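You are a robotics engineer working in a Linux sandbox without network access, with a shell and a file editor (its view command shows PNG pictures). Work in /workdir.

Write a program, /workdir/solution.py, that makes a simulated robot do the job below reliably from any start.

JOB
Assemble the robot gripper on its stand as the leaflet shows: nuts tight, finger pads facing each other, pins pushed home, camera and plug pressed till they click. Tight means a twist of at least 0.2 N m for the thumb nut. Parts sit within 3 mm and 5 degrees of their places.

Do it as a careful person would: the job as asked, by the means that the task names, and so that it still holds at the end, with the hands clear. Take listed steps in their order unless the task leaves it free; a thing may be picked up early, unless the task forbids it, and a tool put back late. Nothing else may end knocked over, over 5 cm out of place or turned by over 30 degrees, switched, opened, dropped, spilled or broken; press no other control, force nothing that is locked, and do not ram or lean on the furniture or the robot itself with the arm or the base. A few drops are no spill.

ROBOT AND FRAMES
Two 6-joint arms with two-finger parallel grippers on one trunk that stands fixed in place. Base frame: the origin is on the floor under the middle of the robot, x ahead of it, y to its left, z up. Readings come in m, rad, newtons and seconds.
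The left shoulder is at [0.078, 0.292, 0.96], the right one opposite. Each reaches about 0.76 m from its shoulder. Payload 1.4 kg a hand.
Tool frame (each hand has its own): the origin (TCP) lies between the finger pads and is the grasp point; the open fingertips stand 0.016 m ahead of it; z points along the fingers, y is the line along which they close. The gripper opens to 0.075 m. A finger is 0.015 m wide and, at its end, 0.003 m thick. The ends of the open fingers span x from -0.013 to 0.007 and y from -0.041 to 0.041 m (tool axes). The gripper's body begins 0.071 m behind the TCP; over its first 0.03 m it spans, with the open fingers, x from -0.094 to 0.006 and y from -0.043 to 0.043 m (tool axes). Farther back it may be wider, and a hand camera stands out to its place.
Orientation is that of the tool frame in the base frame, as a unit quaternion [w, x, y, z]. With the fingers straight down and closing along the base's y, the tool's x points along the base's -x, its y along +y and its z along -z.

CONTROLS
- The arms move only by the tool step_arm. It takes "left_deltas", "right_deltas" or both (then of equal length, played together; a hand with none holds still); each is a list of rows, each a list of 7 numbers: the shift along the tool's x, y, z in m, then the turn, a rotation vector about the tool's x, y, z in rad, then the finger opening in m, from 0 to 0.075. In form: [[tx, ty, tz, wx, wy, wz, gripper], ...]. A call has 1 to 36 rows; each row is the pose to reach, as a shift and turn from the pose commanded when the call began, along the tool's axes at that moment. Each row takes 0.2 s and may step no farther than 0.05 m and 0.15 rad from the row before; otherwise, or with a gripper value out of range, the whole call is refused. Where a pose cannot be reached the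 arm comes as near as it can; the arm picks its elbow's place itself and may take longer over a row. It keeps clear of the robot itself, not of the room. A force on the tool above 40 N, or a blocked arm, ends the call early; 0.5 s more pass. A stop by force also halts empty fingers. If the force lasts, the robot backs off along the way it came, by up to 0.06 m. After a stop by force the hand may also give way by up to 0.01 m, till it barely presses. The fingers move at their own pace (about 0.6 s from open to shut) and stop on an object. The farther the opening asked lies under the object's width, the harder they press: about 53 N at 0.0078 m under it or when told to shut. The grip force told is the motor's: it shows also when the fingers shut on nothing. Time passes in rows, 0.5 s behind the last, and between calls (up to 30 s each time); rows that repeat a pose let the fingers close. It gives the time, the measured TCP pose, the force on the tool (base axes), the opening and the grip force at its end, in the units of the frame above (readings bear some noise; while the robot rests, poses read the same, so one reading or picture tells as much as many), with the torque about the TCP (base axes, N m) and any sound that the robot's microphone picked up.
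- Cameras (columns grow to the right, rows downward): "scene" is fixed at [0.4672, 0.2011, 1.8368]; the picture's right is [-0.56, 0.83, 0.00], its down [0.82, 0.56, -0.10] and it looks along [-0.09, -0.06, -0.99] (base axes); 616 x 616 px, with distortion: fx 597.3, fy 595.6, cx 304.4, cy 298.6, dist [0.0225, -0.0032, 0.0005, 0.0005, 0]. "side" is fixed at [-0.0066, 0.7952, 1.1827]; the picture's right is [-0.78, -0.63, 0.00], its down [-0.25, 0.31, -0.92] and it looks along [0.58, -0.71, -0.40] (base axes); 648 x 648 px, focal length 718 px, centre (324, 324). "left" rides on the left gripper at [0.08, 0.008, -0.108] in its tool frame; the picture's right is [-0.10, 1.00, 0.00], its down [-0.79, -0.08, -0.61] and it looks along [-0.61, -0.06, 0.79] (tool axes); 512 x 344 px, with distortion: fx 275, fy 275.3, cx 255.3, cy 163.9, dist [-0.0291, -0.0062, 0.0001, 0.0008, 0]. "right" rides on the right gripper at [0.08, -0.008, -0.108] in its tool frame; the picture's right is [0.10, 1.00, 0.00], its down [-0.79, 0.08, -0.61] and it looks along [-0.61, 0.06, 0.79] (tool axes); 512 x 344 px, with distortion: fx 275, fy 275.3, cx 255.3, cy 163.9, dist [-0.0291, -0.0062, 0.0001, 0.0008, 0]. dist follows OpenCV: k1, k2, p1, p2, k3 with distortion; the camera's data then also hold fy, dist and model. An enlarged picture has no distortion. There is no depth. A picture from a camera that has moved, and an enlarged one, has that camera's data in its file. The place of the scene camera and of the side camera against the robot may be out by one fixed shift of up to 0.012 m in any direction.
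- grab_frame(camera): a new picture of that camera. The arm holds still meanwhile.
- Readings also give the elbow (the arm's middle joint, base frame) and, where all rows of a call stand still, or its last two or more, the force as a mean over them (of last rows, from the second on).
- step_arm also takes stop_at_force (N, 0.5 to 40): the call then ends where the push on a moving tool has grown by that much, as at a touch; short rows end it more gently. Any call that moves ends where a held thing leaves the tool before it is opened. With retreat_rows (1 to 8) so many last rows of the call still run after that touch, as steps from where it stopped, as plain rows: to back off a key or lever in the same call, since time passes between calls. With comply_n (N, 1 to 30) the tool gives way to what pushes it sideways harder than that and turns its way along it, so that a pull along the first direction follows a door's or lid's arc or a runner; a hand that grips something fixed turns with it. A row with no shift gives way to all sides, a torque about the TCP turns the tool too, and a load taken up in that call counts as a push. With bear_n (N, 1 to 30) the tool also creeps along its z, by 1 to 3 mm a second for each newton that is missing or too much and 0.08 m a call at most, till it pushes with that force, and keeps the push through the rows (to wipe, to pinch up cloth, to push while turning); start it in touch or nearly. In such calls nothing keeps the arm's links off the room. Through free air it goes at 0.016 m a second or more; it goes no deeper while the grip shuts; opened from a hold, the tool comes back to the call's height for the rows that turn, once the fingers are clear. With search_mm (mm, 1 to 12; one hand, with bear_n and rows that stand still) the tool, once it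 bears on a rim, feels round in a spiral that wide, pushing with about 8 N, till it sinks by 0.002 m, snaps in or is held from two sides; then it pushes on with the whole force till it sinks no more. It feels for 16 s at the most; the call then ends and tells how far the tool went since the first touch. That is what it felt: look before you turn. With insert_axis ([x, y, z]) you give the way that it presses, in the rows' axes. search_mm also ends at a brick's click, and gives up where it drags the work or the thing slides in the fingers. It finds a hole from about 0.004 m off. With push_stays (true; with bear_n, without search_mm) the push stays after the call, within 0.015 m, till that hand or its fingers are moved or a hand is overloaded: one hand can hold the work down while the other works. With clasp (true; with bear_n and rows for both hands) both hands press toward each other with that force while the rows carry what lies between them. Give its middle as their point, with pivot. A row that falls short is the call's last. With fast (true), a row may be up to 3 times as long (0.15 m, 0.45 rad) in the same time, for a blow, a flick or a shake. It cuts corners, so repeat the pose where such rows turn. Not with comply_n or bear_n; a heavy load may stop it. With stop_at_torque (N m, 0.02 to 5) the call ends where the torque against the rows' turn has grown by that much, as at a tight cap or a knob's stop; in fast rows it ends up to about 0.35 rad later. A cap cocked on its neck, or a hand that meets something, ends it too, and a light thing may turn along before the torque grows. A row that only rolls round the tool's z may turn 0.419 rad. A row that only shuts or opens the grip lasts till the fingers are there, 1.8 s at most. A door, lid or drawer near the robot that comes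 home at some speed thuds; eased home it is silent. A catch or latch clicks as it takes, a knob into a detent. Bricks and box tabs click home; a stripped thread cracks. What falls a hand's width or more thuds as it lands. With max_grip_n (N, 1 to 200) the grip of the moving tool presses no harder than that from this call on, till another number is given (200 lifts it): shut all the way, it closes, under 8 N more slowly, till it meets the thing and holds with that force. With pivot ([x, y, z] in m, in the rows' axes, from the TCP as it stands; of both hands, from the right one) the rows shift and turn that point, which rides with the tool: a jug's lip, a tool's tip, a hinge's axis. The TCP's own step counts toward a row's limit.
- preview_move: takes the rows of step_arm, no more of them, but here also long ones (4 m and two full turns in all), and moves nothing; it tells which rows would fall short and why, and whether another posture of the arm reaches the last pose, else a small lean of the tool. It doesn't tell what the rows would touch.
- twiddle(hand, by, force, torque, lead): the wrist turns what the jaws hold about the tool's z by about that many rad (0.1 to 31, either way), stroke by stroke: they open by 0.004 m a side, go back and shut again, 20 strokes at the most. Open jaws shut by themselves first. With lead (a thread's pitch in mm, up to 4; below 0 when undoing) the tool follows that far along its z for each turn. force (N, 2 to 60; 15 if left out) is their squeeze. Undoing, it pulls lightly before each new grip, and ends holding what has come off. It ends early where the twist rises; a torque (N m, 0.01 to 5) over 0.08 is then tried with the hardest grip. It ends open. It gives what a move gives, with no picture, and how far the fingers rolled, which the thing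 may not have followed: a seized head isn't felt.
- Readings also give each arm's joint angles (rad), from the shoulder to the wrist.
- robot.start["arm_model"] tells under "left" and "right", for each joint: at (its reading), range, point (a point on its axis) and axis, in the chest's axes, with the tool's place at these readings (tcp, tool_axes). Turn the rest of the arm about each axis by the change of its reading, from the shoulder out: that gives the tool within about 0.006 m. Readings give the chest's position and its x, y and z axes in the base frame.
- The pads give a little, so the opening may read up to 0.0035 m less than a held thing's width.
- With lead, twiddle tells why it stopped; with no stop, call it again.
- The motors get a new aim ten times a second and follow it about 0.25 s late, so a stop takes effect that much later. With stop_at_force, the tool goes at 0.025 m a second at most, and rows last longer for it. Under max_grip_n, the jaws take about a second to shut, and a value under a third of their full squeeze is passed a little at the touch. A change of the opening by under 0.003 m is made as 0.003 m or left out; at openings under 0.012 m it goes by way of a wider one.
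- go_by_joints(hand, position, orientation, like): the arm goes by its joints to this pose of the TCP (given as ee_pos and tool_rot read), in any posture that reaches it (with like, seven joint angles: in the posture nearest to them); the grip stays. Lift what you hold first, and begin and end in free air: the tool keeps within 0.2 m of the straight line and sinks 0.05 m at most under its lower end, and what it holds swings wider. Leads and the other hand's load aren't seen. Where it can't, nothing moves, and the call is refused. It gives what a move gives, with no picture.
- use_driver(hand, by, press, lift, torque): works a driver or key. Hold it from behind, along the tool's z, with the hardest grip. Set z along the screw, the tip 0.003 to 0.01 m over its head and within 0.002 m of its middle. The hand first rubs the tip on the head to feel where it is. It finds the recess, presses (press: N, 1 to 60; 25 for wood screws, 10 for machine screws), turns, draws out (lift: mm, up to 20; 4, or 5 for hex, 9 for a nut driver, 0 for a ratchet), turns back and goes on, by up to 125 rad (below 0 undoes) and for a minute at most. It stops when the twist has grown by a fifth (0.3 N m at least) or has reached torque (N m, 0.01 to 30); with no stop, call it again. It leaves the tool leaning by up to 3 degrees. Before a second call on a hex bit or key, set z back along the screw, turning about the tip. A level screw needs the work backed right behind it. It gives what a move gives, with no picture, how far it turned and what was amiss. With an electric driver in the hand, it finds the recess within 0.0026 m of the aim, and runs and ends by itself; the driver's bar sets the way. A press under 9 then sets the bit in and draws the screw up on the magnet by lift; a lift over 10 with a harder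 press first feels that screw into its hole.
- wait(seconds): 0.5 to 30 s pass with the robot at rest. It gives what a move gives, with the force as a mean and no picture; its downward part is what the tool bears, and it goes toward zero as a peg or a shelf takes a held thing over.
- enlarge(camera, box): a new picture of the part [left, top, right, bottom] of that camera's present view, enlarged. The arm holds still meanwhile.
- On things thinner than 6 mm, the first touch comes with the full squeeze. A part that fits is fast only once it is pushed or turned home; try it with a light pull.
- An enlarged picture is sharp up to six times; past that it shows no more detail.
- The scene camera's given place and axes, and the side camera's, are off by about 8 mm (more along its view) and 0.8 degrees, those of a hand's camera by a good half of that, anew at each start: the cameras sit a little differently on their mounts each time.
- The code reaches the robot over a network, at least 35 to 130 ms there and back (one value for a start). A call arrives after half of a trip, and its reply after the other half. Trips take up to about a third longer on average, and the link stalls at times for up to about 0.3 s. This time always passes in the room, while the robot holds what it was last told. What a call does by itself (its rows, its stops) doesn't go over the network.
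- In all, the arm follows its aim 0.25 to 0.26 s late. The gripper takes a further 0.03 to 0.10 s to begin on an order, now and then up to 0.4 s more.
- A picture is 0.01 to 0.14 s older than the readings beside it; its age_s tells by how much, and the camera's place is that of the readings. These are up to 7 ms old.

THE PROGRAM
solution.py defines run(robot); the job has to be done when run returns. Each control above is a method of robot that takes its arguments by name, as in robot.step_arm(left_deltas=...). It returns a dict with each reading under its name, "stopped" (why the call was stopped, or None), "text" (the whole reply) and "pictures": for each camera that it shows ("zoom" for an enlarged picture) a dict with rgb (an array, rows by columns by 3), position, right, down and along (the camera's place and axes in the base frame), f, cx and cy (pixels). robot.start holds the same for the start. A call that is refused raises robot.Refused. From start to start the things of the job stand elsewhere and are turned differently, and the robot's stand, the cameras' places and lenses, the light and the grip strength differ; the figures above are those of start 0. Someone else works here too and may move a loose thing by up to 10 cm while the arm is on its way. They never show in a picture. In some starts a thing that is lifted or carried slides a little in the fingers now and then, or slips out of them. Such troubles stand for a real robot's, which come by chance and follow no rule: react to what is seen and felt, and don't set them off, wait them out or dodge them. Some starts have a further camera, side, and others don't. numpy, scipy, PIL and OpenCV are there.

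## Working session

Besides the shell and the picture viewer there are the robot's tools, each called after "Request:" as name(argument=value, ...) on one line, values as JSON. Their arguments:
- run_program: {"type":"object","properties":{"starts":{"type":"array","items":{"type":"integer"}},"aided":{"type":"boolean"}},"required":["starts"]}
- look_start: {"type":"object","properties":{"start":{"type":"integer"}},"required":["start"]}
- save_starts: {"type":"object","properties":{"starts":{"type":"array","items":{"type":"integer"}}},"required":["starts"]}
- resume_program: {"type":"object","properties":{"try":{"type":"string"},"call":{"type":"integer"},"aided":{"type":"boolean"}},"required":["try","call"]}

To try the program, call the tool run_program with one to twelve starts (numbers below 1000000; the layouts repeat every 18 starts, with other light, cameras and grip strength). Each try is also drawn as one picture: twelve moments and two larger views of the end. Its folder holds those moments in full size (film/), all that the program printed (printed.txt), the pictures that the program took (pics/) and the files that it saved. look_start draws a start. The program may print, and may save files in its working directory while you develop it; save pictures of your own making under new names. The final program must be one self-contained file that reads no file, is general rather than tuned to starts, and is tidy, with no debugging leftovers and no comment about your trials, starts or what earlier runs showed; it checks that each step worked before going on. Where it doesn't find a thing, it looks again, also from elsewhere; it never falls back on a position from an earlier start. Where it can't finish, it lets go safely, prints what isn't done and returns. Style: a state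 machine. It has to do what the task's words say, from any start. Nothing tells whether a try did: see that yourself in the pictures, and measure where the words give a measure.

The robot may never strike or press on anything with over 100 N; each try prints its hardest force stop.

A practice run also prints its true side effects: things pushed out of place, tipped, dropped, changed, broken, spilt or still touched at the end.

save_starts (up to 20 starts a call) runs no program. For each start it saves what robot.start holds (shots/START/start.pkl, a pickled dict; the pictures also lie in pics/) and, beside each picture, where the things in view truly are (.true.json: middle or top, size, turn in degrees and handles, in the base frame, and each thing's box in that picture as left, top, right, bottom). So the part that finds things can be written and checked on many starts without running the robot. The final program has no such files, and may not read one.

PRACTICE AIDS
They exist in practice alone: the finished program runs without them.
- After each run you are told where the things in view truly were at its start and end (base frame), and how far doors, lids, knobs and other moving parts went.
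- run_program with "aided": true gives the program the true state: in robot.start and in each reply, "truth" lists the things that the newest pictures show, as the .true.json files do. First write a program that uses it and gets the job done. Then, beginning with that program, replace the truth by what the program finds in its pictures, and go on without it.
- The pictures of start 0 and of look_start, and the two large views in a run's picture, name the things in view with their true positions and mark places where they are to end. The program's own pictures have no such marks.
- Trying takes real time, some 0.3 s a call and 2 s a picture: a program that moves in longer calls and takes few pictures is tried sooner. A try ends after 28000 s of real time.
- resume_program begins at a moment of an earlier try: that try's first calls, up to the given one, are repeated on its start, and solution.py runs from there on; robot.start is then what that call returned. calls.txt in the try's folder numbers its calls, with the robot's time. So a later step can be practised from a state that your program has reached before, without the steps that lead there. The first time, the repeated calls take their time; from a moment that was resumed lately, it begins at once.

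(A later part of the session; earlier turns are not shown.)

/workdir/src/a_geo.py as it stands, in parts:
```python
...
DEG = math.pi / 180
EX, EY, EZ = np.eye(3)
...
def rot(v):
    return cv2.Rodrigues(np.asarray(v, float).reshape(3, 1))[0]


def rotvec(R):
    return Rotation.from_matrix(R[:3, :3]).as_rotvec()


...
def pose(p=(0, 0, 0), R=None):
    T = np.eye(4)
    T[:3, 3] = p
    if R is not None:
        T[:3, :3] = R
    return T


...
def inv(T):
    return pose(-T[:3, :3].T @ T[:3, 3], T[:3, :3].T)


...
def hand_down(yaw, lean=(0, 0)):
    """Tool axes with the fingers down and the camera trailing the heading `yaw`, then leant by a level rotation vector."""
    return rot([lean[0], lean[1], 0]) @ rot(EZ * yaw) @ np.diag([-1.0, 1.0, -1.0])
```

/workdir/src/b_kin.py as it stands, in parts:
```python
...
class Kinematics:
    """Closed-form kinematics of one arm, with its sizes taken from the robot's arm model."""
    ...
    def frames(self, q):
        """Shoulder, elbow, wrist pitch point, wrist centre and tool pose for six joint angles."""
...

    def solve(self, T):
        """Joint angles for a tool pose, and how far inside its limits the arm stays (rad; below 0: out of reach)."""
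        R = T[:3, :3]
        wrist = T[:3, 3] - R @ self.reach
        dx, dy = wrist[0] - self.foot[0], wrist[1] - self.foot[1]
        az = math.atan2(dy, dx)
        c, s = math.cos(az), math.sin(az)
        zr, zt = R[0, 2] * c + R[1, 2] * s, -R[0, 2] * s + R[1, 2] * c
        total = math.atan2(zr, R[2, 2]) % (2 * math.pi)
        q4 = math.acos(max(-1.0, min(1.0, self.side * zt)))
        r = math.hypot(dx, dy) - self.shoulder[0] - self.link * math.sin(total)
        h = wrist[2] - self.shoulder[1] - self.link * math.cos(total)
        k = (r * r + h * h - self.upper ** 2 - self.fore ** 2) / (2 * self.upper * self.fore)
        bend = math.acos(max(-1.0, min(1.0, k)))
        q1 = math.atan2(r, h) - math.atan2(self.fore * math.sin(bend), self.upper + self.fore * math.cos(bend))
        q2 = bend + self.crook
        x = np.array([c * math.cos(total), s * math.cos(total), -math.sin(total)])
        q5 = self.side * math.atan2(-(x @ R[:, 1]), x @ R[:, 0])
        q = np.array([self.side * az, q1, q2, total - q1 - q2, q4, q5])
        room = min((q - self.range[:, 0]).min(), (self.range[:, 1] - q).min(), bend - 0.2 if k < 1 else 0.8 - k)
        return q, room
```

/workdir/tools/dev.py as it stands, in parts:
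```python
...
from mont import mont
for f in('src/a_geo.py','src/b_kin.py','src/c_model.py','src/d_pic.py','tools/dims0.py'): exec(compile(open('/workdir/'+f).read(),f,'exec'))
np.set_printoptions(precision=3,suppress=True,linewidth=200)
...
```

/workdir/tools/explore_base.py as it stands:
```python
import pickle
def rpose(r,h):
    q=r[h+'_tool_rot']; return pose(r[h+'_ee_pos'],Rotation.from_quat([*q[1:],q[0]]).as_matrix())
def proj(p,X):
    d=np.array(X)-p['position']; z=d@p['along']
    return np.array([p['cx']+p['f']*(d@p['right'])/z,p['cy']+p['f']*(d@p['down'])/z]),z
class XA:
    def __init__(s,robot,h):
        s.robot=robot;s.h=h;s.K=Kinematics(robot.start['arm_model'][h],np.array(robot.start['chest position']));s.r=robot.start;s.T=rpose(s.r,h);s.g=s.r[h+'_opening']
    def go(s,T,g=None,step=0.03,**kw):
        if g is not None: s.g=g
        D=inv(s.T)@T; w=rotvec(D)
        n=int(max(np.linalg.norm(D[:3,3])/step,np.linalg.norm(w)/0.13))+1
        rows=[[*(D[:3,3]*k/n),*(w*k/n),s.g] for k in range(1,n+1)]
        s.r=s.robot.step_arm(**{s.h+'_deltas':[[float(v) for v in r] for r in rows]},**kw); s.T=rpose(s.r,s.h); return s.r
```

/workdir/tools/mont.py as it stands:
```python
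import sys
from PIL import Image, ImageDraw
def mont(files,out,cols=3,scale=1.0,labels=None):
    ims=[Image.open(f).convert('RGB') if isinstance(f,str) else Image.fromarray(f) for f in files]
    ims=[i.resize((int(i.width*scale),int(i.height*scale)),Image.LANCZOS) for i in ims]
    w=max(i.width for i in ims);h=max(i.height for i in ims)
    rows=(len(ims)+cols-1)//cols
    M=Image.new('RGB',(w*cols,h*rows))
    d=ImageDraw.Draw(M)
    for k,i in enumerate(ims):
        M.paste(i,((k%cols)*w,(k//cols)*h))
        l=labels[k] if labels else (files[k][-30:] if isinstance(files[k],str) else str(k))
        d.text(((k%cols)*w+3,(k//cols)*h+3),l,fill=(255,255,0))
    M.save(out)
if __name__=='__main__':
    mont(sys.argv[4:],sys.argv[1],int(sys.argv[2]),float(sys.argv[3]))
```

Request:
run_program(starts=[0,1,2,3,4,5,6,7,8], aided=true)

```text
start 0: the program ran to its end; ended at 31 s after 40 calls; force stops 0; side effects: none; picture: runs/008_start0/film.png
truly, at the start (base frame, m): spacer plate middle [0.4, 0.417, 0.726], turned -7.0 degrees; camera bracket middle [0.389, -0.04, 0.725], turned 3.0 degrees; gripper body middle [0.431, 0.262, 0.753], turned -99.0 degrees; padded finger middle [0.411, 0.126, 0.754], turned 141.0 degrees; lock pin middle [0.564, -0.01, 0.727], turned -71.0 degrees; padded finger middle [0.692, 0.403, 0.754], turned 162.0 degrees; lock pin middle [0.562, -0.069, 0.727], turned -103.0 degrees; thumb nut middle [0.362, 0.255, 0.733], turned -11.0 degrees; thumb nut middle [0.557, -0.13, 0.733], turned 170.0 degrees; wrist camera middle [0.551, 0.172, 0.736], turned -168.0 degrees; link plug middle [0.507, -0.204, 0.727], turned 125.0 degrees; stem middle [0.38, -0.335, 0.744], turned -90.0 degrees; pop shield middle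 [0.5, -0.309, 0.812], turned -90.0 degrees; cast foot middle [0.459, -0.44, 0.735], turned -90.0 degrees; shock cradle middle [0.39, -0.255, 0.74], turned -90.0 degrees; microphone body middle [0.385, -0.645, 0.755], turned -90.0 degrees
truly, at the end (base frame, m): spacer plate middle [0.4, 0.417, 0.726], turned -7.0 degrees; camera bracket middle [0.389, -0.04, 0.725], turned 3.0 degrees; gripper body middle [0.431, 0.262, 0.753], turned -99.0 degrees; padded finger middle [0.411, 0.126, 0.754], turned 141.0 degrees; lock pin middle [0.564, -0.01, 0.727], turned -71.0 degrees; padded finger middle [0.692, 0.403, 0.754], turned 162.0 degrees; lock pin middle [0.562, -0.069, 0.727], turned -103.0 degrees; thumb nut middle [0.362, 0.255, 0.733], turned -11.0 degrees; thumb nut middle [0.557, -0.13, 0.733], turned 170.0 degrees; wrist camera middle [0.551, 0.172, 0.736], turned -168.0 degrees; link plug middle [0.507, -0.204, 0.727], turned 125.0 degrees; stem middle [0.38, -0.335, 0.744], turned -90.0 degrees; shock cradle middle [0.39, -0.255, 0.74], turned -90.0 degrees; pop shield middle [0.5, -0.309, 0.812], turned -90.0 degrees; microphone body middle [0.385, -0.645, 0.755], turned -90.0 degrees; cast foot middle [0.459, -0.44, 0.735], turned -90.0 degrees

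start 1: the program ran to its end; ended at 28 s after 40 calls; force stops 0; side effects: none; picture: runs/008_start1/film.png
truly, at the start (base frame, m): spacer plate middle [0.349, 0.205, 0.726], turned -87.0 degrees; camera bracket middle [0.384, -0.134, 0.725], turned -98.0 degrees; gripper body middle [0.456, 0.187, 0.753], turned -95.0 degrees; padded finger middle [0.585, 0.045, 0.754], turned 5.0 degrees; lock pin middle [0.487, -0.128, 0.727], turned -64.0 degrees; padded finger middle [0.359, 0.312, 0.754], turned -7.0 degrees; lock pin middle [0.504, -0.192, 0.727], turned -84.0 degrees; thumb nut middle [0.571, -0.007, 0.733], turned 68.0 degrees; thumb nut middle [0.354, -0.297, 0.733], turned 174.0 degrees; wrist camera middle [0.536, 0.078, 0.738], turned -70.0 degrees; link plug middle [0.575, -0.324, 0.727], turned 130.0 degrees; stem middle [0.38, -0.435, 0.744], turned -90.0 degrees; shock cradle middle [0.39, -0.355, 0.74], turned -90.0 degrees; pop shield middle [0.5, -0.409, 0.812], turned -90.0 degrees; cast foot middle [0.458, -0.54, 0.735], turned -90.0 degrees; microphone body middle [0.385, -0.745, 0.755], turned -90.0 degrees
truly, at the end (base frame, m): spacer plate middle [0.349, 0.205, 0.726], turned -87.0 degrees; camera bracket middle [0.384, -0.134, 0.725], turned -98.0 degrees; gripper body middle [0.456, 0.187, 0.753], turned -95.0 degrees; padded finger middle [0.585, 0.045, 0.754], turned 5.0 degrees; lock pin middle [0.487, -0.128, 0.727], turned -64.0 degrees; padded finger middle [0.359, 0.312, 0.754], turned -7.0 degrees; lock pin middle [0.504, -0.192, 0.727], turned -84.0 degrees; thumb nut middle [0.571, -0.007, 0.733], turned 68.0 degrees; thumb nut middle [0.354, -0.297, 0.733], turned 174.0 degrees;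 wrist camera middle [0.536, 0.078, 0.738], turned -70.0 degrees; link plug middle [0.575, -0.324, 0.727], turned 130.0 degrees; stem middle [0.38, -0.435, 0.744], turned -90.0 degrees; shock cradle middle [0.39, -0.355, 0.74], turned -90.0 degrees; water bottle middle [0.48, 0.6, 0.95], turned -90.0 degrees; pop shield middle [0.5, -0.409, 0.812], turned -90.0 degrees; cast foot middle [0.458, -0.54, 0.735], turned -90.0 degrees
stopped in row 5 (left hand): the arm was blocked (forearm on something outside); the commanded pose is now the measured one
stopped in row 3 (left hand): the arm was blocked (forearm on something outside); the commanded pose is now the measured one
stopped in row 3 (left hand): the arm was blocked (forearm on something outside); the commanded pose is now the measured one

start 2: the program ran to its end; ended at 31 s after 40 calls; force stops 1, the hardest at 40 N; side effects: none; picture: runs/008_start2/film.png
truly, at the start (base frame, m): spacer plate middle [0.364, 0.095, 0.726], turned 73.0 degrees; camera bracket middle [0.386, -0.244, 0.725], turned -86.0 degrees; gripper body middle [0.457, 0.095, 0.753], turned -85.0 degrees; padded finger middle [0.556, -0.079, 0.754], turned 114.0 degrees; lock pin middle [0.492, -0.224, 0.727], turned -93.0 degrees; padded finger middle [0.404, 0.221, 0.754], turned 11.0 degrees; lock pin middle [0.518, -0.277, 0.727], turned -71.0 degrees; thumb nut middle [0.348, -0.073, 0.733], turned 34.0 degrees; thumb nut middle [0.366, -0.139, 0.733], turned 160.0 degrees; wrist camera middle [0.41, -0.045, 0.736], turned -174.0 degrees; link plug middle [0.41, -0.389, 0.727], turned -44.0 degrees; shock cradle middle [0.39, -0.455, 0.74], turned -90.0 degrees; pop shield middle [0.5, -0.509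, 0.812], turned -90.0 degrees; battery middle [0.5, -0.443, 0.749], turned -90.0 degrees; stem middle [0.38, -0.535, 0.744], turned -90.0 degrees; leaflet middle [0.658, -0.198, 0.867], turned -91.0 degrees
truly, at the end (base frame, m): spacer plate middle [0.364, 0.095, 0.726], turned 73.0 degrees; camera bracket middle [0.386, -0.244, 0.725], turned -86.0 degrees; gripper body middle [0.457, 0.095, 0.753], turned -85.0 degrees; padded finger middle [0.556, -0.079, 0.754], turned 114.0 degrees; lock pin middle [0.492, -0.224, 0.727], turned -93.0 degrees; padded finger middle [0.404, 0.221, 0.754], turned 11.0 degrees; lock pin middle [0.518, -0.277, 0.727], turned -71.0 degrees; thumb nut middle [0.348, -0.073, 0.733], turned 34.0 degrees; thumb nut middle [0.366, -0.139, 0.733], turned 160.0 degrees; wrist camera middle [0.41, -0.045, 0.736], turned -174.0 degrees; link plug middle [0.41, -0.389, 0.727], turned -44.0 degrees; shock cradle middle [0.39, -0.455, 0.74], turned -90.0 degrees; stem middle [0.38, -0.535, 0.744], turned -90.0 degrees; bottle cap middle [0.48, 0.5, 1.048], turned -90.0 degrees; water bottle middle [0.48, 0.5, 0.95], turned -90.0 degrees; pop shield middle [0.5, -0.509, 0.812], turned -90.0 degrees
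stopped in row 11 (left hand): the arm was blocked (forearm on something outside); the commanded pose is now the measured one
stopped in row 2 (left hand): the arm was blocked; the commanded pose is now the measured one

start 3: the program ran to its end; ended at 29 s after 40 calls; force stops 0; side effects: none; picture: runs/008_start3/film.png
truly, at the start (base frame, m): spacer plate middle [0.408, 0.185, 0.726], turned -85.0 degrees; camera bracket middle [0.443, -0.254, 0.725], turned 58.0 degrees; gripper body middle [0.507, 0.2, 0.753], turned 68.0 degrees; padded finger middle [0.532, 0.092, 0.754], turned 54.0 degrees; lock pin middle [0.59, -0.187, 0.727], turned -93.0 degrees; padded finger middle [0.71, 0.271, 0.754], turned -116.0 degrees; lock pin middle [0.567, -0.235, 0.727], turned -76.0 degrees; thumb nut middle [0.607, -0.108, 0.733], turned 84.0 degrees; thumb nut middle [0.486, -0.139, 0.733], turned 4.0 degrees; wrist camera middle [0.428, 0.017, 0.736], turned -177.0 degrees; link plug middle [0.468, 0.074, 0.727], turned 126.0 degrees; water bottle middle [0.53, 0.55, 0.95], turned -90.0 degrees; shock cradle middle [0.44, -0.405, 0.74], turned -90.0 degrees; calculator middle [0.53, 0.75, 0.858], turned -100.0 degrees; battery middle [0.55, -0.393, 0.749], turned -90.0 degrees; pop shield middle [0.55, -0.459, 0.812], turned -90.0 degrees
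truly, at the end (base frame, m): spacer plate middle [0.408, 0.185, 0.726], turned -85.0 degrees; camera bracket middle [0.443, -0.254, 0.725], turned 58.0 degrees; gripper body middle [0.507, 0.2, 0.753], turned 68.0 degrees; padded finger middle [0.532, 0.092, 0.754], turned 54.0 degrees; lock pin middle [0.59, -0.187, 0.727], turned -93.0 degrees; padded finger middle [0.71, 0.271, 0.754], turned -116.0 degrees; lock pin middle [0.567, -0.235, 0.727], turned -76.0 degrees; thumb nut middle [0.607, -0.108, 0.733], turned 84.0 degrees; thumb nut middle [0.486, -0.139, 0.733], turned 4.0 degrees; wrist camera middle [0.428, 0.017, 0.736], turned -177.0 degrees; link plug middle [0.468, 0.074, 0.727], turned 126.0 degrees; stem middle [0.43, -0.485, 0.744], turned -90.0 degrees; shock cradle middle [0.44, -0.405, 0.74], turned -90.0 degrees; water bottle middle [0.53, 0.55, 0.95], turned -90.0 degrees; pop shield middle [0.55, -0.459, 0.812], turned -90.0 degrees
stopped in row 7 (left hand): the arm was blocked (forearm on something outside); the commanded pose is now the measured one
stopped in row 3 (left hand): the arm was blocked (forearm on something outside); the commanded pose is now the measured one
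stopped in row 3 (left hand): the arm was blocked (forearm on something outside); the commanded pose is now the measured one

start 4: the program crashed; ended at 0 s after 1 calls; force stops 0; side effects: none; picture: runs/008_start4/film.png
truly, at the start (base frame, m): spacer plate middle [0.36, 0.291, 0.726], turned -82.0 degrees; camera bracket middle [0.396, -0.036, 0.725], turned 177.0 degrees; gripper body middle [0.45, 0.307, 0.753], turned -88.0 degrees; padded finger middle [0.566, 0.274, 0.754], turned -41.0 degrees; lock pin middle [0.533, -0.021, 0.727], turned -105.0 degrees; padded finger middle [0.5, 0.321, 0.754], turned 83.0 degrees; lock pin middle [0.532, -0.077, 0.727], turned -96.0 degrees; thumb nut middle [0.474, 0.417, 0.733], turned 119.0 degrees; thumb nut middle [0.386, 0.12, 0.733], turned -118.0 degrees; wrist camera middle [0.536, 0.169, 0.736], turned 127.0 degrees; link plug middle [0.546, 0.025, 0.727], turned 1.0 degrees; shock cradle middle [0.39, -0.255, 0.74], turned -90.0 degrees; pop shield middle [0.5, -0.309, 0.812], turned -90.0 degrees; water bottle middle [0.48, 0.7, 0.95], turned -90.0 degrees; battery middle [0.5, -0.243, 0.749], turned -90.0 degrees; stem middle [0.38, -0.335, 0.744], turned -90.0 degrees
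truly, at the end (base frame, m): spacer plate middle [0.36, 0.291, 0.726], turned -82.0 degrees; camera bracket middle [0.396, -0.036, 0.725], turned 177.0 degrees; gripper body middle [0.45, 0.307, 0.753], turned -88.0 degrees; padded finger middle [0.566, 0.274, 0.754], turned -41.0 degrees; lock pin middle [0.533, -0.021, 0.727], turned -105.0 degrees; padded finger middle [0.5, 0.321, 0.754], turned 83.0 degrees; lock pin middle [0.532, -0.077, 0.727], turned -96.0 degrees; thumb nut middle [0.474, 0.417, 0.733], turned 119.0 degrees; thumb nut middle [0.386, 0.12, 0.733], turned -118.0 degrees; wrist camera middle [0.536, 0.169, 0.736], turned 127.0 degrees; link plug middle [0.546, 0.025, 0.727], turned 1.0 degrees; shock cradle middle [0.39, -0.255, 0.74], turned -90.0 degrees; pop shield middle [0.5, -0.309, 0.812], turned -90.0 degrees; water bottle middle [0.48, 0.7, 0.95], turned -90.0 degrees; battery middle [0.5, -0.243, 0.749], turned -90.0 degrees; stem middle [0.38, -0.335, 0.744], turned -90.0 degrees
Traceback (most recent call last):
  File "solution.py", line 167, in run
    r=A[h].go(park(S[h]))
  File "solution.py", line 156, in go
    s.r=s.robot.step_arm(**{s.h+'_deltas':[[float(v) for v in r] for r in rows]},**kw); s.T=rpose(s.r,s.h); return s.r
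        ~~~~~~~~~~~~~~~~^^^^^^^^^^^^^^^^^^^^^^^^^^^^^^^^^^^^^^^^^^^^^^^^^^^^^^^^^^^^^^
Refused: 0.0751 is not a number from 0 to 0.075

start 5: the program ran to its end; ended at 34 s after 40 calls; force stops 0; side effects: none; picture: runs/008_start5/film.png
truly, at the start (base frame, m): spacer plate middle [0.358, 0.192, 0.726], turned -88.0 degrees; camera bracket middle [0.412, -0.131, 0.725], turned 88.0 degrees; gripper body middle [0.432, 0.344, 0.753], turned -88.0 degrees; padded finger middle [0.397, 0.104, 0.729], turned 124.0 degrees; lock pin middle [0.418, -0.029, 0.727], turned -108.0 degrees; padded finger middle [0.563, 0.144, 0.754], turned 80.0 degrees; lock pin middle [0.549, 0.018, 0.727], turned -108.0 degrees; thumb nut middle [0.406, 0.041, 0.733], turned -100.0 degrees; thumb nut middle [0.546, 0.078, 0.733], turned -144.0 degrees; wrist camera middle [0.439, 0.23, 0.736], turned 156.0 degrees; link plug middle [0.542, -0.168, 0.727], turned -158.0 degrees; shock cradle middle [0.39, -0.255, 0.74], turned -90.0 degrees; pop shield middle [0.5, -0.309, 0.812], turned -90.0 degrees; battery middle [0.5, -0.243, 0.749], turned -90.0 degrees; stem middle [0.38, -0.335, 0.744], turned -90.0 degrees; leaflet middle [0.663, 0.15, 0.867], turned -89.0 degrees
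truly, at the end (base frame, m): spacer plate middle [0.358, 0.192, 0.726], turned -88.0 degrees; camera bracket middle [0.412, -0.131, 0.725], turned 88.0 degrees; gripper body middle [0.432, 0.344, 0.753], turned -88.0 degrees; padded finger middle [0.397, 0.104, 0.729], turned 124.0 degrees; lock pin middle [0.418, -0.029, 0.727], turned -108.0 degrees; padded finger middle [0.563, 0.144, 0.754], turned 80.0 degrees; lock pin middle [0.549, 0.018, 0.727], turned -108.0 degrees; thumb nut middle [0.406, 0.041, 0.733], turned -100.0 degrees; thumb nut middle [0.546, 0.078, 0.733], turned -144.0 degrees; wrist camera middle [0.439, 0.23, 0.736], turned 156.0 degrees; link plug middle [0.542, -0.168, 0.727], turned -158.0 degrees; stem middle [0.38, -0.335, 0.744], turned -90.0 degrees; shock cradle middle [0.39, -0.255, 0.74], turned -90.0 degrees; microphone body middle [0.385, -0.645, 0.755], turned -90.0 degrees; cast foot middle [0.458, -0.44, 0.735], turned -90.0 degrees; pop shield middle [0.5, -0.309, 0.812], turned -90.0 degrees

start 6: the program ran to its end; ended at 31 s after 40 calls; force stops 0; side effects: none; picture: runs/008_start6/film.png
truly, at the start (base frame, m): spacer plate middle [0.424, 0.075, 0.726], turned -91.0 degrees; camera bracket middle [0.405, -0.233, 0.725], turned 102.0 degrees; gripper body middle [0.497, 0.226, 0.753], turned 15.0 degrees; padded finger middle [0.482, -0.002, 0.754], turned -29.0 degrees; lock pin middle [0.523, -0.236, 0.727], turned -97.0 degrees; padded finger middle [0.563, -0.154, 0.754], turned 76.0 degrees; lock pin middle [0.547, -0.297, 0.727], turned -93.0 degrees; thumb nut middle [0.487, 0.087, 0.733], turned -68.0 degrees; thumb nut middle [0.398, -0.09, 0.733], turned 10.0 degrees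; wrist camera middle [0.352, 0.096, 0.736], turned 93.0 degrees; link plug middle [0.686, -0.353, 0.727], turned 53.0 degrees; shock cradle middle [0.39, -0.455, 0.74], turned -90.0 degrees; battery middle [0.5, -0.443, 0.749], turned -90.0 degrees; pop shield middle [0.5, -0.509, 0.812], turned -90.0 degrees; stem middle [0.38, -0.535, 0.744], turned -90.0 degrees; leaflet middle [0.672, -0.042, 0.867], turned -90.0 degrees
truly, at the end (base frame, m): spacer plate middle [0.424, 0.075, 0.726], turned -91.0 degrees; camera bracket middle [0.405, -0.233, 0.725], turned 102.0 degrees; gripper body middle [0.497, 0.226, 0.753], turned 15.0 degrees; padded finger middle [0.482, -0.002, 0.754], turned -29.0 degrees; lock pin middle [0.523, -0.236, 0.727], turned -97.0 degrees; padded finger middle [0.563, -0.154, 0.754], turned 76.0 degrees; lock pin middle [0.547, -0.297, 0.727], turned -93.0 degrees; thumb nut middle [0.487, 0.087, 0.733], turned -68.0 degrees; thumb nut middle [0.398, -0.09, 0.733], turned 10.0 degrees; wrist camera middle [0.352, 0.096, 0.736], turned 93.0 degrees; link plug middle [0.686, -0.353, 0.727], turned 53.0 degrees; shock cradle middle [0.39, -0.455, 0.74], turned -90.0 degrees; bottle cap middle [0.48, 0.5, 1.048], turned -90.0 degrees; stem middle [0.38, -0.535, 0.744], turned -90.0 degrees; water bottle middle [0.48, 0.5, 0.95], turned -90.0 degrees; pop shield middle [0.5, -0.509, 0.812], turned -90.0 degrees
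stopped in row 9 (left hand): the arm was blocked (forearm on something outside); the commanded pose is now the measured one
stopped in row 3 (left hand): the arm was blocked; the commanded pose is now the measured one

start 7: the program crashed; ended at 0 s after 1 calls; force stops 0; side effects: none; picture: runs/008_start7/film.png
truly, at the start (base frame, m): spacer plate middle [0.416, 0.179, 0.726], turned -89.0 degrees; camera bracket middle [0.448, -0.152, 0.725], turned -91.0 degrees; gripper body middle [0.509, 0.215, 0.753], turned -81.0 degrees; padded finger middle [0.527, 0.376, 0.754], turned -29.0 degrees; lock pin middle [0.447, -0.009, 0.727], turned -112.0 degrees; padded finger middle [0.503, -0.044, 0.754], turned 31.0 degrees; lock pin middle [0.543, -0.108, 0.727], turned -75.0 degrees; thumb nut middle [0.471, 0.109, 0.733], turned 163.0 degrees; thumb nut middle [0.616, -0.003, 0.733], turned -75.0 degrees; wrist camera middle [0.599, 0.079, 0.736], turned 67.0 degrees; link plug middle [0.384, -0.013, 0.727], turned -36.0 degrees; stem middle [0.43, -0.385, 0.744], turned -90.0 degrees; shock cradle middle [0.44, -0.305, 0.74], turned -90.0 degrees; pop shield middle [0.55, -0.359, 0.812], turned -90.0 degrees; cast foot middle [0.509, -0.49, 0.735], turned -90.0 degrees; microphone body middle [0.435, -0.695, 0.755], turned -90.0 degrees
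truly, at the end (base frame, m): spacer plate middle [0.416, 0.179, 0.726], turned -89.0 degrees; camera bracket middle [0.448, -0.152, 0.725], turned -91.0 degrees; gripper body middle [0.509, 0.215, 0.753], turned -81.0 degrees; padded finger middle [0.527, 0.376, 0.754], turned -29.0 degrees; lock pin middle [0.447, -0.009, 0.727], turned -112.0 degrees; padded finger middle [0.503, -0.044, 0.754], turned 31.0 degrees; lock pin middle [0.543, -0.108, 0.727], turned -75.0 degrees; thumb nut middle [0.471, 0.109, 0.733], turned 163.0 degrees; thumb nut middle [0.616, -0.003, 0.733], turned -75.0 degrees; wrist camera middle [0.599, 0.079, 0.736], turned 67.0 degrees; link plug middle [0.384, -0.013, 0.727], turned -36.0 degrees; stem middle [0.43, -0.385, 0.744], turned -90.0 degrees; shock cradle middle [0.44, -0.305, 0.74], turned -90.0 degrees; pop shield middle [0.55, -0.359, 0.812], turned -90.0 degrees; cast foot middle [0.509, -0.49, 0.735], turned -90.0 degrees; microphone body middle [0.435, -0.695, 0.755], turned -90.0 degrees
Traceback (most recent call last):
  File "solution.py", line 167, in run
    r=A[h].go(park(S[h]))
  File "solution.py", line 156, in go
    s.r=s.robot.step_arm(**{s.h+'_deltas':[[float(v) for v in r] for r in rows]},**kw); s.T=rpose(s.r,s.h); return s.r
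        ~~~~~~~~~~~~~~~~^^^^^^^^^^^^^^^^^^^^^^^^^^^^^^^^^^^^^^^^^^^^^^^^^^^^^^^^^^^^^^
Refused: 0.0751 is not a number from 0 to 0.075

start 8: the program ran to its end; ended at 33 s after 40 calls; force stops 0; side effects: none; picture: runs/008_start8/film.png
truly, at the start (base frame, m): spacer plate middle [0.362, 0.294, 0.726], turned 92.0 degrees; camera bracket middle [0.383, -0.097, 0.725], turned -95.0 degrees; gripper body middle [0.634, 0.39, 0.753], turned 14.0 degrees; padded finger middle [0.461, 0.309, 0.754], turned 50.0 degrees; lock pin middle [0.561, -0.031, 0.727], turned -109.0 degrees; padded finger middle [0.559, 0.081, 0.754], turned -107.0 degrees; lock pin middle [0.49, -0.049, 0.727], turned -95.0 degrees; thumb nut middle [0.381, 0.024, 0.733], turned 177.0 degrees; thumb nut middle [0.454, 0.227, 0.733], turned 86.0 degrees; wrist camera middle [0.558, 0.165, 0.736], turned -156.0 degrees; link plug middle [0.54, -0.187, 0.727], turned -83.0 degrees; stem middle [0.38, -0.335, 0.744], turned -90.0 degrees; pop shield middle [0.5, -0.309, 0.812], turned -90.0 degrees; shock cradle middle [0.39, -0.255, 0.74], turned -90.0 degrees; cast foot middle [0.458, -0.44, 0.735], turned -90.0 degrees; microphone body middle [0.385, -0.645, 0.755], turned -90.0 degrees
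truly, at the end (base frame, m): spacer plate middle [0.362, 0.294, 0.726], turned 92.0 degrees; camera bracket middle [0.383, -0.097, 0.725], turned -95.0 degrees; gripper body middle [0.634, 0.39, 0.753], turned 14.0 degrees; padded finger middle [0.461, 0.309, 0.754], turned 50.0 degrees; lock pin middle [0.561, -0.031, 0.727], turned -109.0 degrees; padded finger middle [0.559, 0.081, 0.754], turned -107.0 degrees; lock pin middle [0.49, -0.049, 0.727], turned -95.0 degrees; thumb nut middle [0.381, 0.024, 0.733], turned 177.0 degrees; thumb nut middle [0.454, 0.227, 0.733], turned 86.0 degrees; wrist camera middle [0.558, 0.165, 0.736], turned -156.0 degrees; link plug middle [0.54, -0.187, 0.727], turned -83.0 degrees; stem middle [0.38, -0.335, 0.744], turned -90.0 degrees; shock cradle middle [0.39, -0.255, 0.74], turned -90.0 degrees; pop shield middle [0.5, -0.309, 0.812], turned -90.0 degrees; cast foot middle [0.458, -0.44, 0.735], turned -90.0 degrees; microphone body middle [0.385, -0.645, 0.755], turned -90.0 degrees
```

```bash
cd /workdir; export OMP_NUM_THREADS=1; python3 - <<'E'
exec(open('tools/dev.py').read())
ims=[]
for s in(2,6,1):
    st,z=pickle.load(open(f'runs/008_start{s}/z.pkl','rb'))
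    ims+=[(255*(z[0][3]['rgb']/255.)**0.7).astype(np.uint8),(255*(z[1][3]['rgb']/255.)**0.7).astype(np.uint8)]
mont([ims[i] for i in(0,2,4,1,3,5)],'v/a.png',3,0.85)
E
```

```text
(no output)
```

View /workdir/v/a.png

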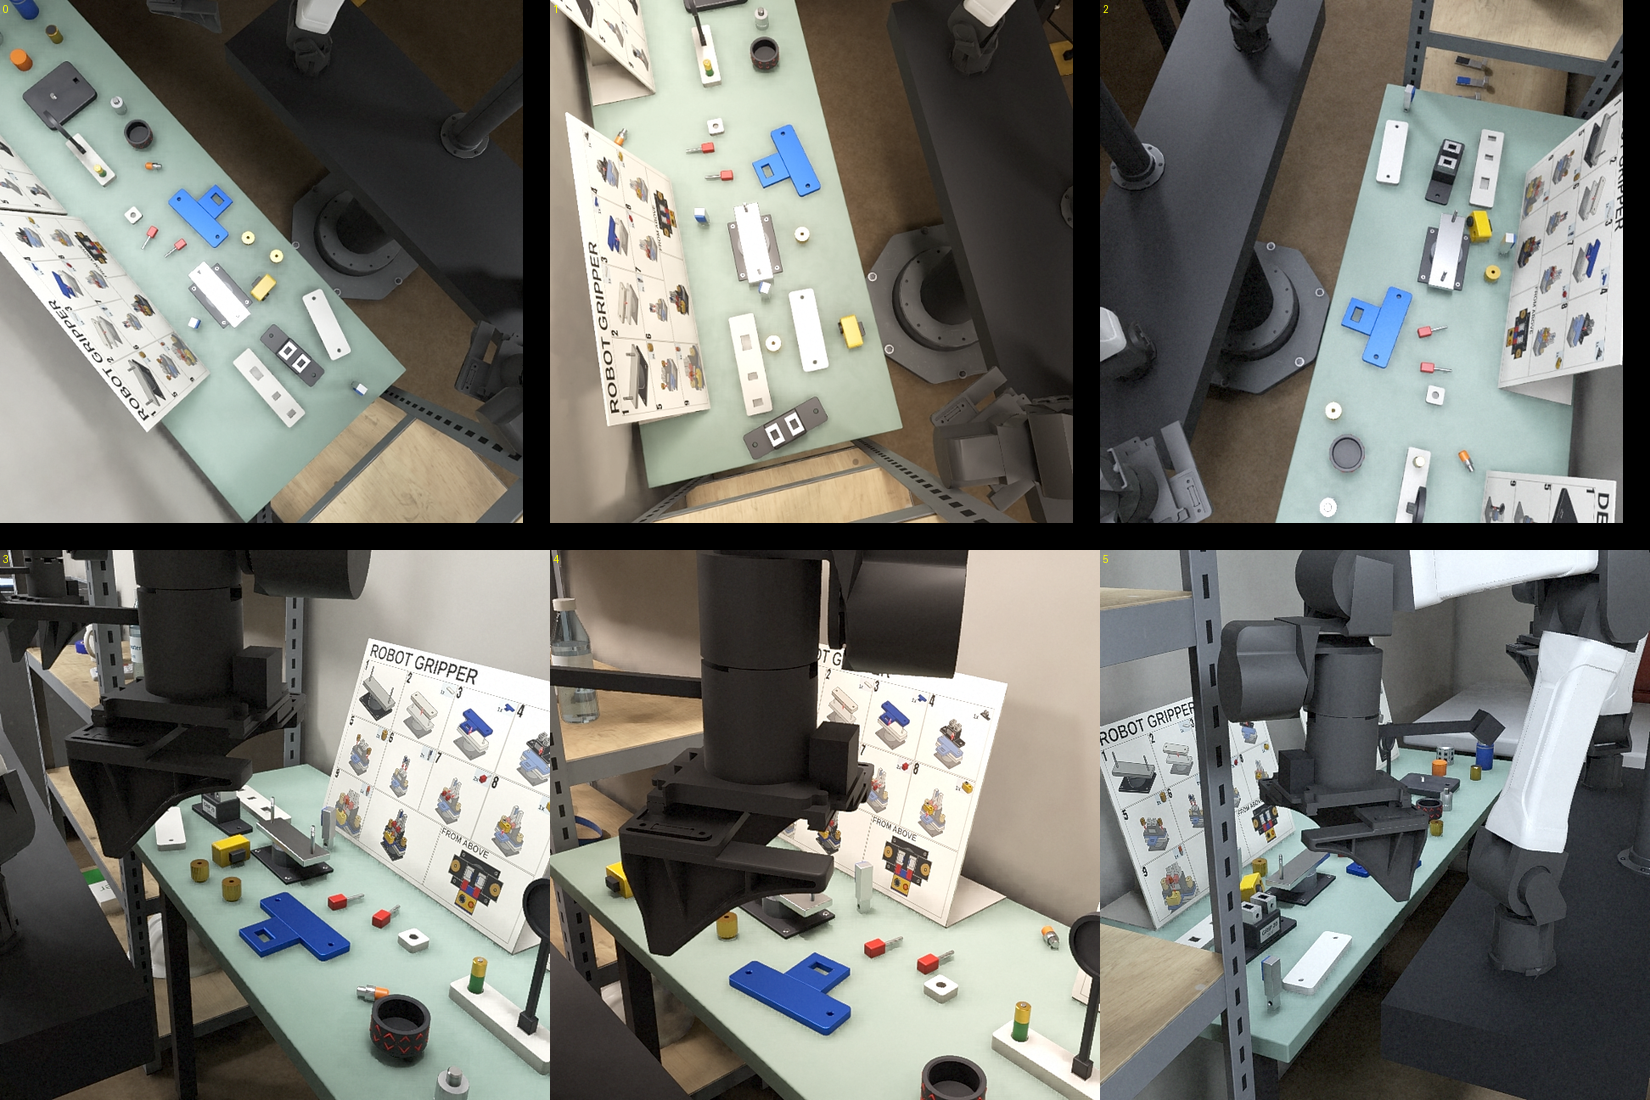

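```bash
cd /workdir; python3 - <<'E'
s=open('src/b_kin.py').read()
i=s.index('    def solve(self, T):')
s=s[:i]+'''    def solve(self, T):
        """Joint angles for tool poses, and how far inside its limits the arm stays (rad; below 0: out of reach)."""
        R = T[..., :3, :3]
        wrist = T[..., :3, 3] - R @ self.reach - [*self.foot[:2], self.shoulder[1]]
        az = np.arctan2(wrist[..., 1], wrist[..., 0])
        c, s = np.cos(az), np.sin(az)
        total = np.arctan2(R[..., 0, 2] * c + R[..., 1, 2] * s, R[..., 2, 2]) % (2 * math.pi)
        q4 = np.arccos(np.clip(self.side * (R[..., 1, 2] * c - R[..., 0, 2] * s), -1, 1))
        r = np.hypot(wrist[..., 0], wrist[..., 1]) - self.shoulder[0] - self.link * np.sin(total)
        h = wrist[..., 2] - self.link * np.cos(total)
        k = (r * r + h * h - self.upper ** 2 - self.fore ** 2) / (2 * self.upper * self.fore)
        bend = np.arccos(np.clip(k, -1, 1))
        q1 = np.arctan2(r, h) - np.arctan2(self.fore * np.sin(bend), self.upper + self.fore * np.cos(bend))
        q2 = bend + self.crook
        x = np.stack([c * np.cos(total), s * np.cos(total), -np.sin(total)], -1)
        q5 = self.side * np.arctan2(-(x * R[..., 1]).sum(-1), (x * R[..., 0]).sum(-1))
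        q = np.stack([self.side * az, q1, q2, total - q1 - q2, q4, q5], -1)
        room = np.minimum(q - self.range[:, 0], self.range[:, 1] - q).min(-1)
        return q, np.minimum(room, np.where(k < 1, bend - 0.2, 0.8 - k))
'''
open('src/b_kin.py','w').write(s)
E
cat > tools/e4.py <<'E'
def jgo(a,q):
    q0=a.K.solve(a.T)[0]; n=int(np.abs(q-q0).max()/0.07)+1
    Ts=[a.K.frames(q0+(q-q0)*k/n)[-1] for k in range(1,n+1)]
    while Ts:
        rows=[[float(v) for v in(*(inv(a.T)@T)[:3,3],*rotvec(inv(a.T)@T),0.075)] for T in Ts[:24]];Ts=Ts[24:]
        a.r=a.robot.step_arm(**{a.h+'_deltas':rows}); a.T=rpose(a.r,a.h)
        if a.r['stopped']: print(a.h,a.r['stopped']);return
    e=np.abs(a.K.solve(a.T)[0]-q).max()
    if e>0.03: print('off',a.h,e,a.r['text'][:300])
def fold(q0,roll): return np.array([q0,-0.6,2.15,1.52,math.pi/2,roll])
def run(robot):
    A={h:XA(robot,h) for h in('left','right')}
    S={'left':1,'right':-1}
    out=[]
    def shot(cam,tag,box=None,a=None):
        r=robot.grab_frame(camera=cam) if box is None else robot.enlarge(camera=cam,box=box)
        p=list(r['pictures'].values())[0]
        out.append((cam,tag,box,p,{k:v for k,v in a.r.items() if k not in('text','truth','pictures')} if a else None)); return p
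    def park(h):
        a=A[h];q=a.K.solve(a.T)[0]
        jgo(a,fold(q[0],0.7*S[h]));jgo(a,fold(-S[h]*1.05,0.7*S[h]))
    for h in A: park(h)
    shot('scene','full')
    if 'side' in robot.start['pictures']: shot('side','full')
    for i in range(4):
        for j in range(4): shot('scene','tile',[154*i,154*j,154*i+154,154*j+154])
    for h in A:
        a=A[h];s=S[h]
        for k,(x,y,yaw,lean) in enumerate(((0.31,0.10,10,-10),(0.36,0.05,-45,0),(0.36,-0.02,40,-10))):
            q=a.K.solve(pose([x,s*y,0.97],hand_down(s*yaw*DEG)@rot(EY*-lean*DEG)))[0]
            if k==0: jgo(a,fold(q[0],0.7*s))
            jgo(a,q)
            a.r=robot.wait(seconds=0.5);shot(h,'view',None,a)
        park(h)
    pickle.dump((robot.start,out),open('z.pkl','wb'))
E
python3 - <<'E'
exec(open('tools/dev.py').read())
d=pickle.load(open('shots/5/start.pkl','rb'))
K=Kinematics(d['arm_model']['left'],np.array([0,0,.96]))
q=np.array([0,-0.6,2.15,1.52,math.pi/2,0.7]);f=K.frames(q);print(f,K.solve(f[-1]),K.crook,K.upper,K.fore,K.link,K.reach)
for q in([0,-0.6,2.2,1.53,1.57,0],[0,-0.5,2.1,1.52,1.57,0],[0,-0.7,2.3,1.52,1.57,0]): f=K.frames(np.array(q));print(f[1],f[3],f[4][:3,3])
E
cat src/a_geo.py src/b_kin.py tools/explore_base.py tools/e4.py > solution.py
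```

```text
(array([0.08, 0.3 , 0.96]), array([-0.069,  0.3  ,  1.178]), array([0.175, 0.3  , 1.243]), array([0.18 , 0.3  , 1.169]), array([[-0.763, -0.643,  0.072,  0.158],
       [-0.644,  0.765, -0.   ,  0.272],
       [-0.055, -0.046, -0.997,  1.001],
       [ 0.   ,  0.   ,  0.   ,  1.   ]])) (array([-0.   , -0.6  ,  2.15 ,  1.52 ,  1.571,  0.7  ]), np.float64(0.015890000000000404)) 0.2398351114877133 0.2640269115071417 0.25231014644678873 0.07395141207949275 [ 0.044 -0.     0.166]
[-0.069  0.3    1.178] [0.179 0.3   1.157] [0.136 0.3   0.99 ]
[-0.047  0.3    1.192] [0.202 0.3   1.171] [0.161 0.3   1.003]
[-0.09   0.3    1.162] [0.158 0.3   1.141] [0.118 0.3   0.974]
```

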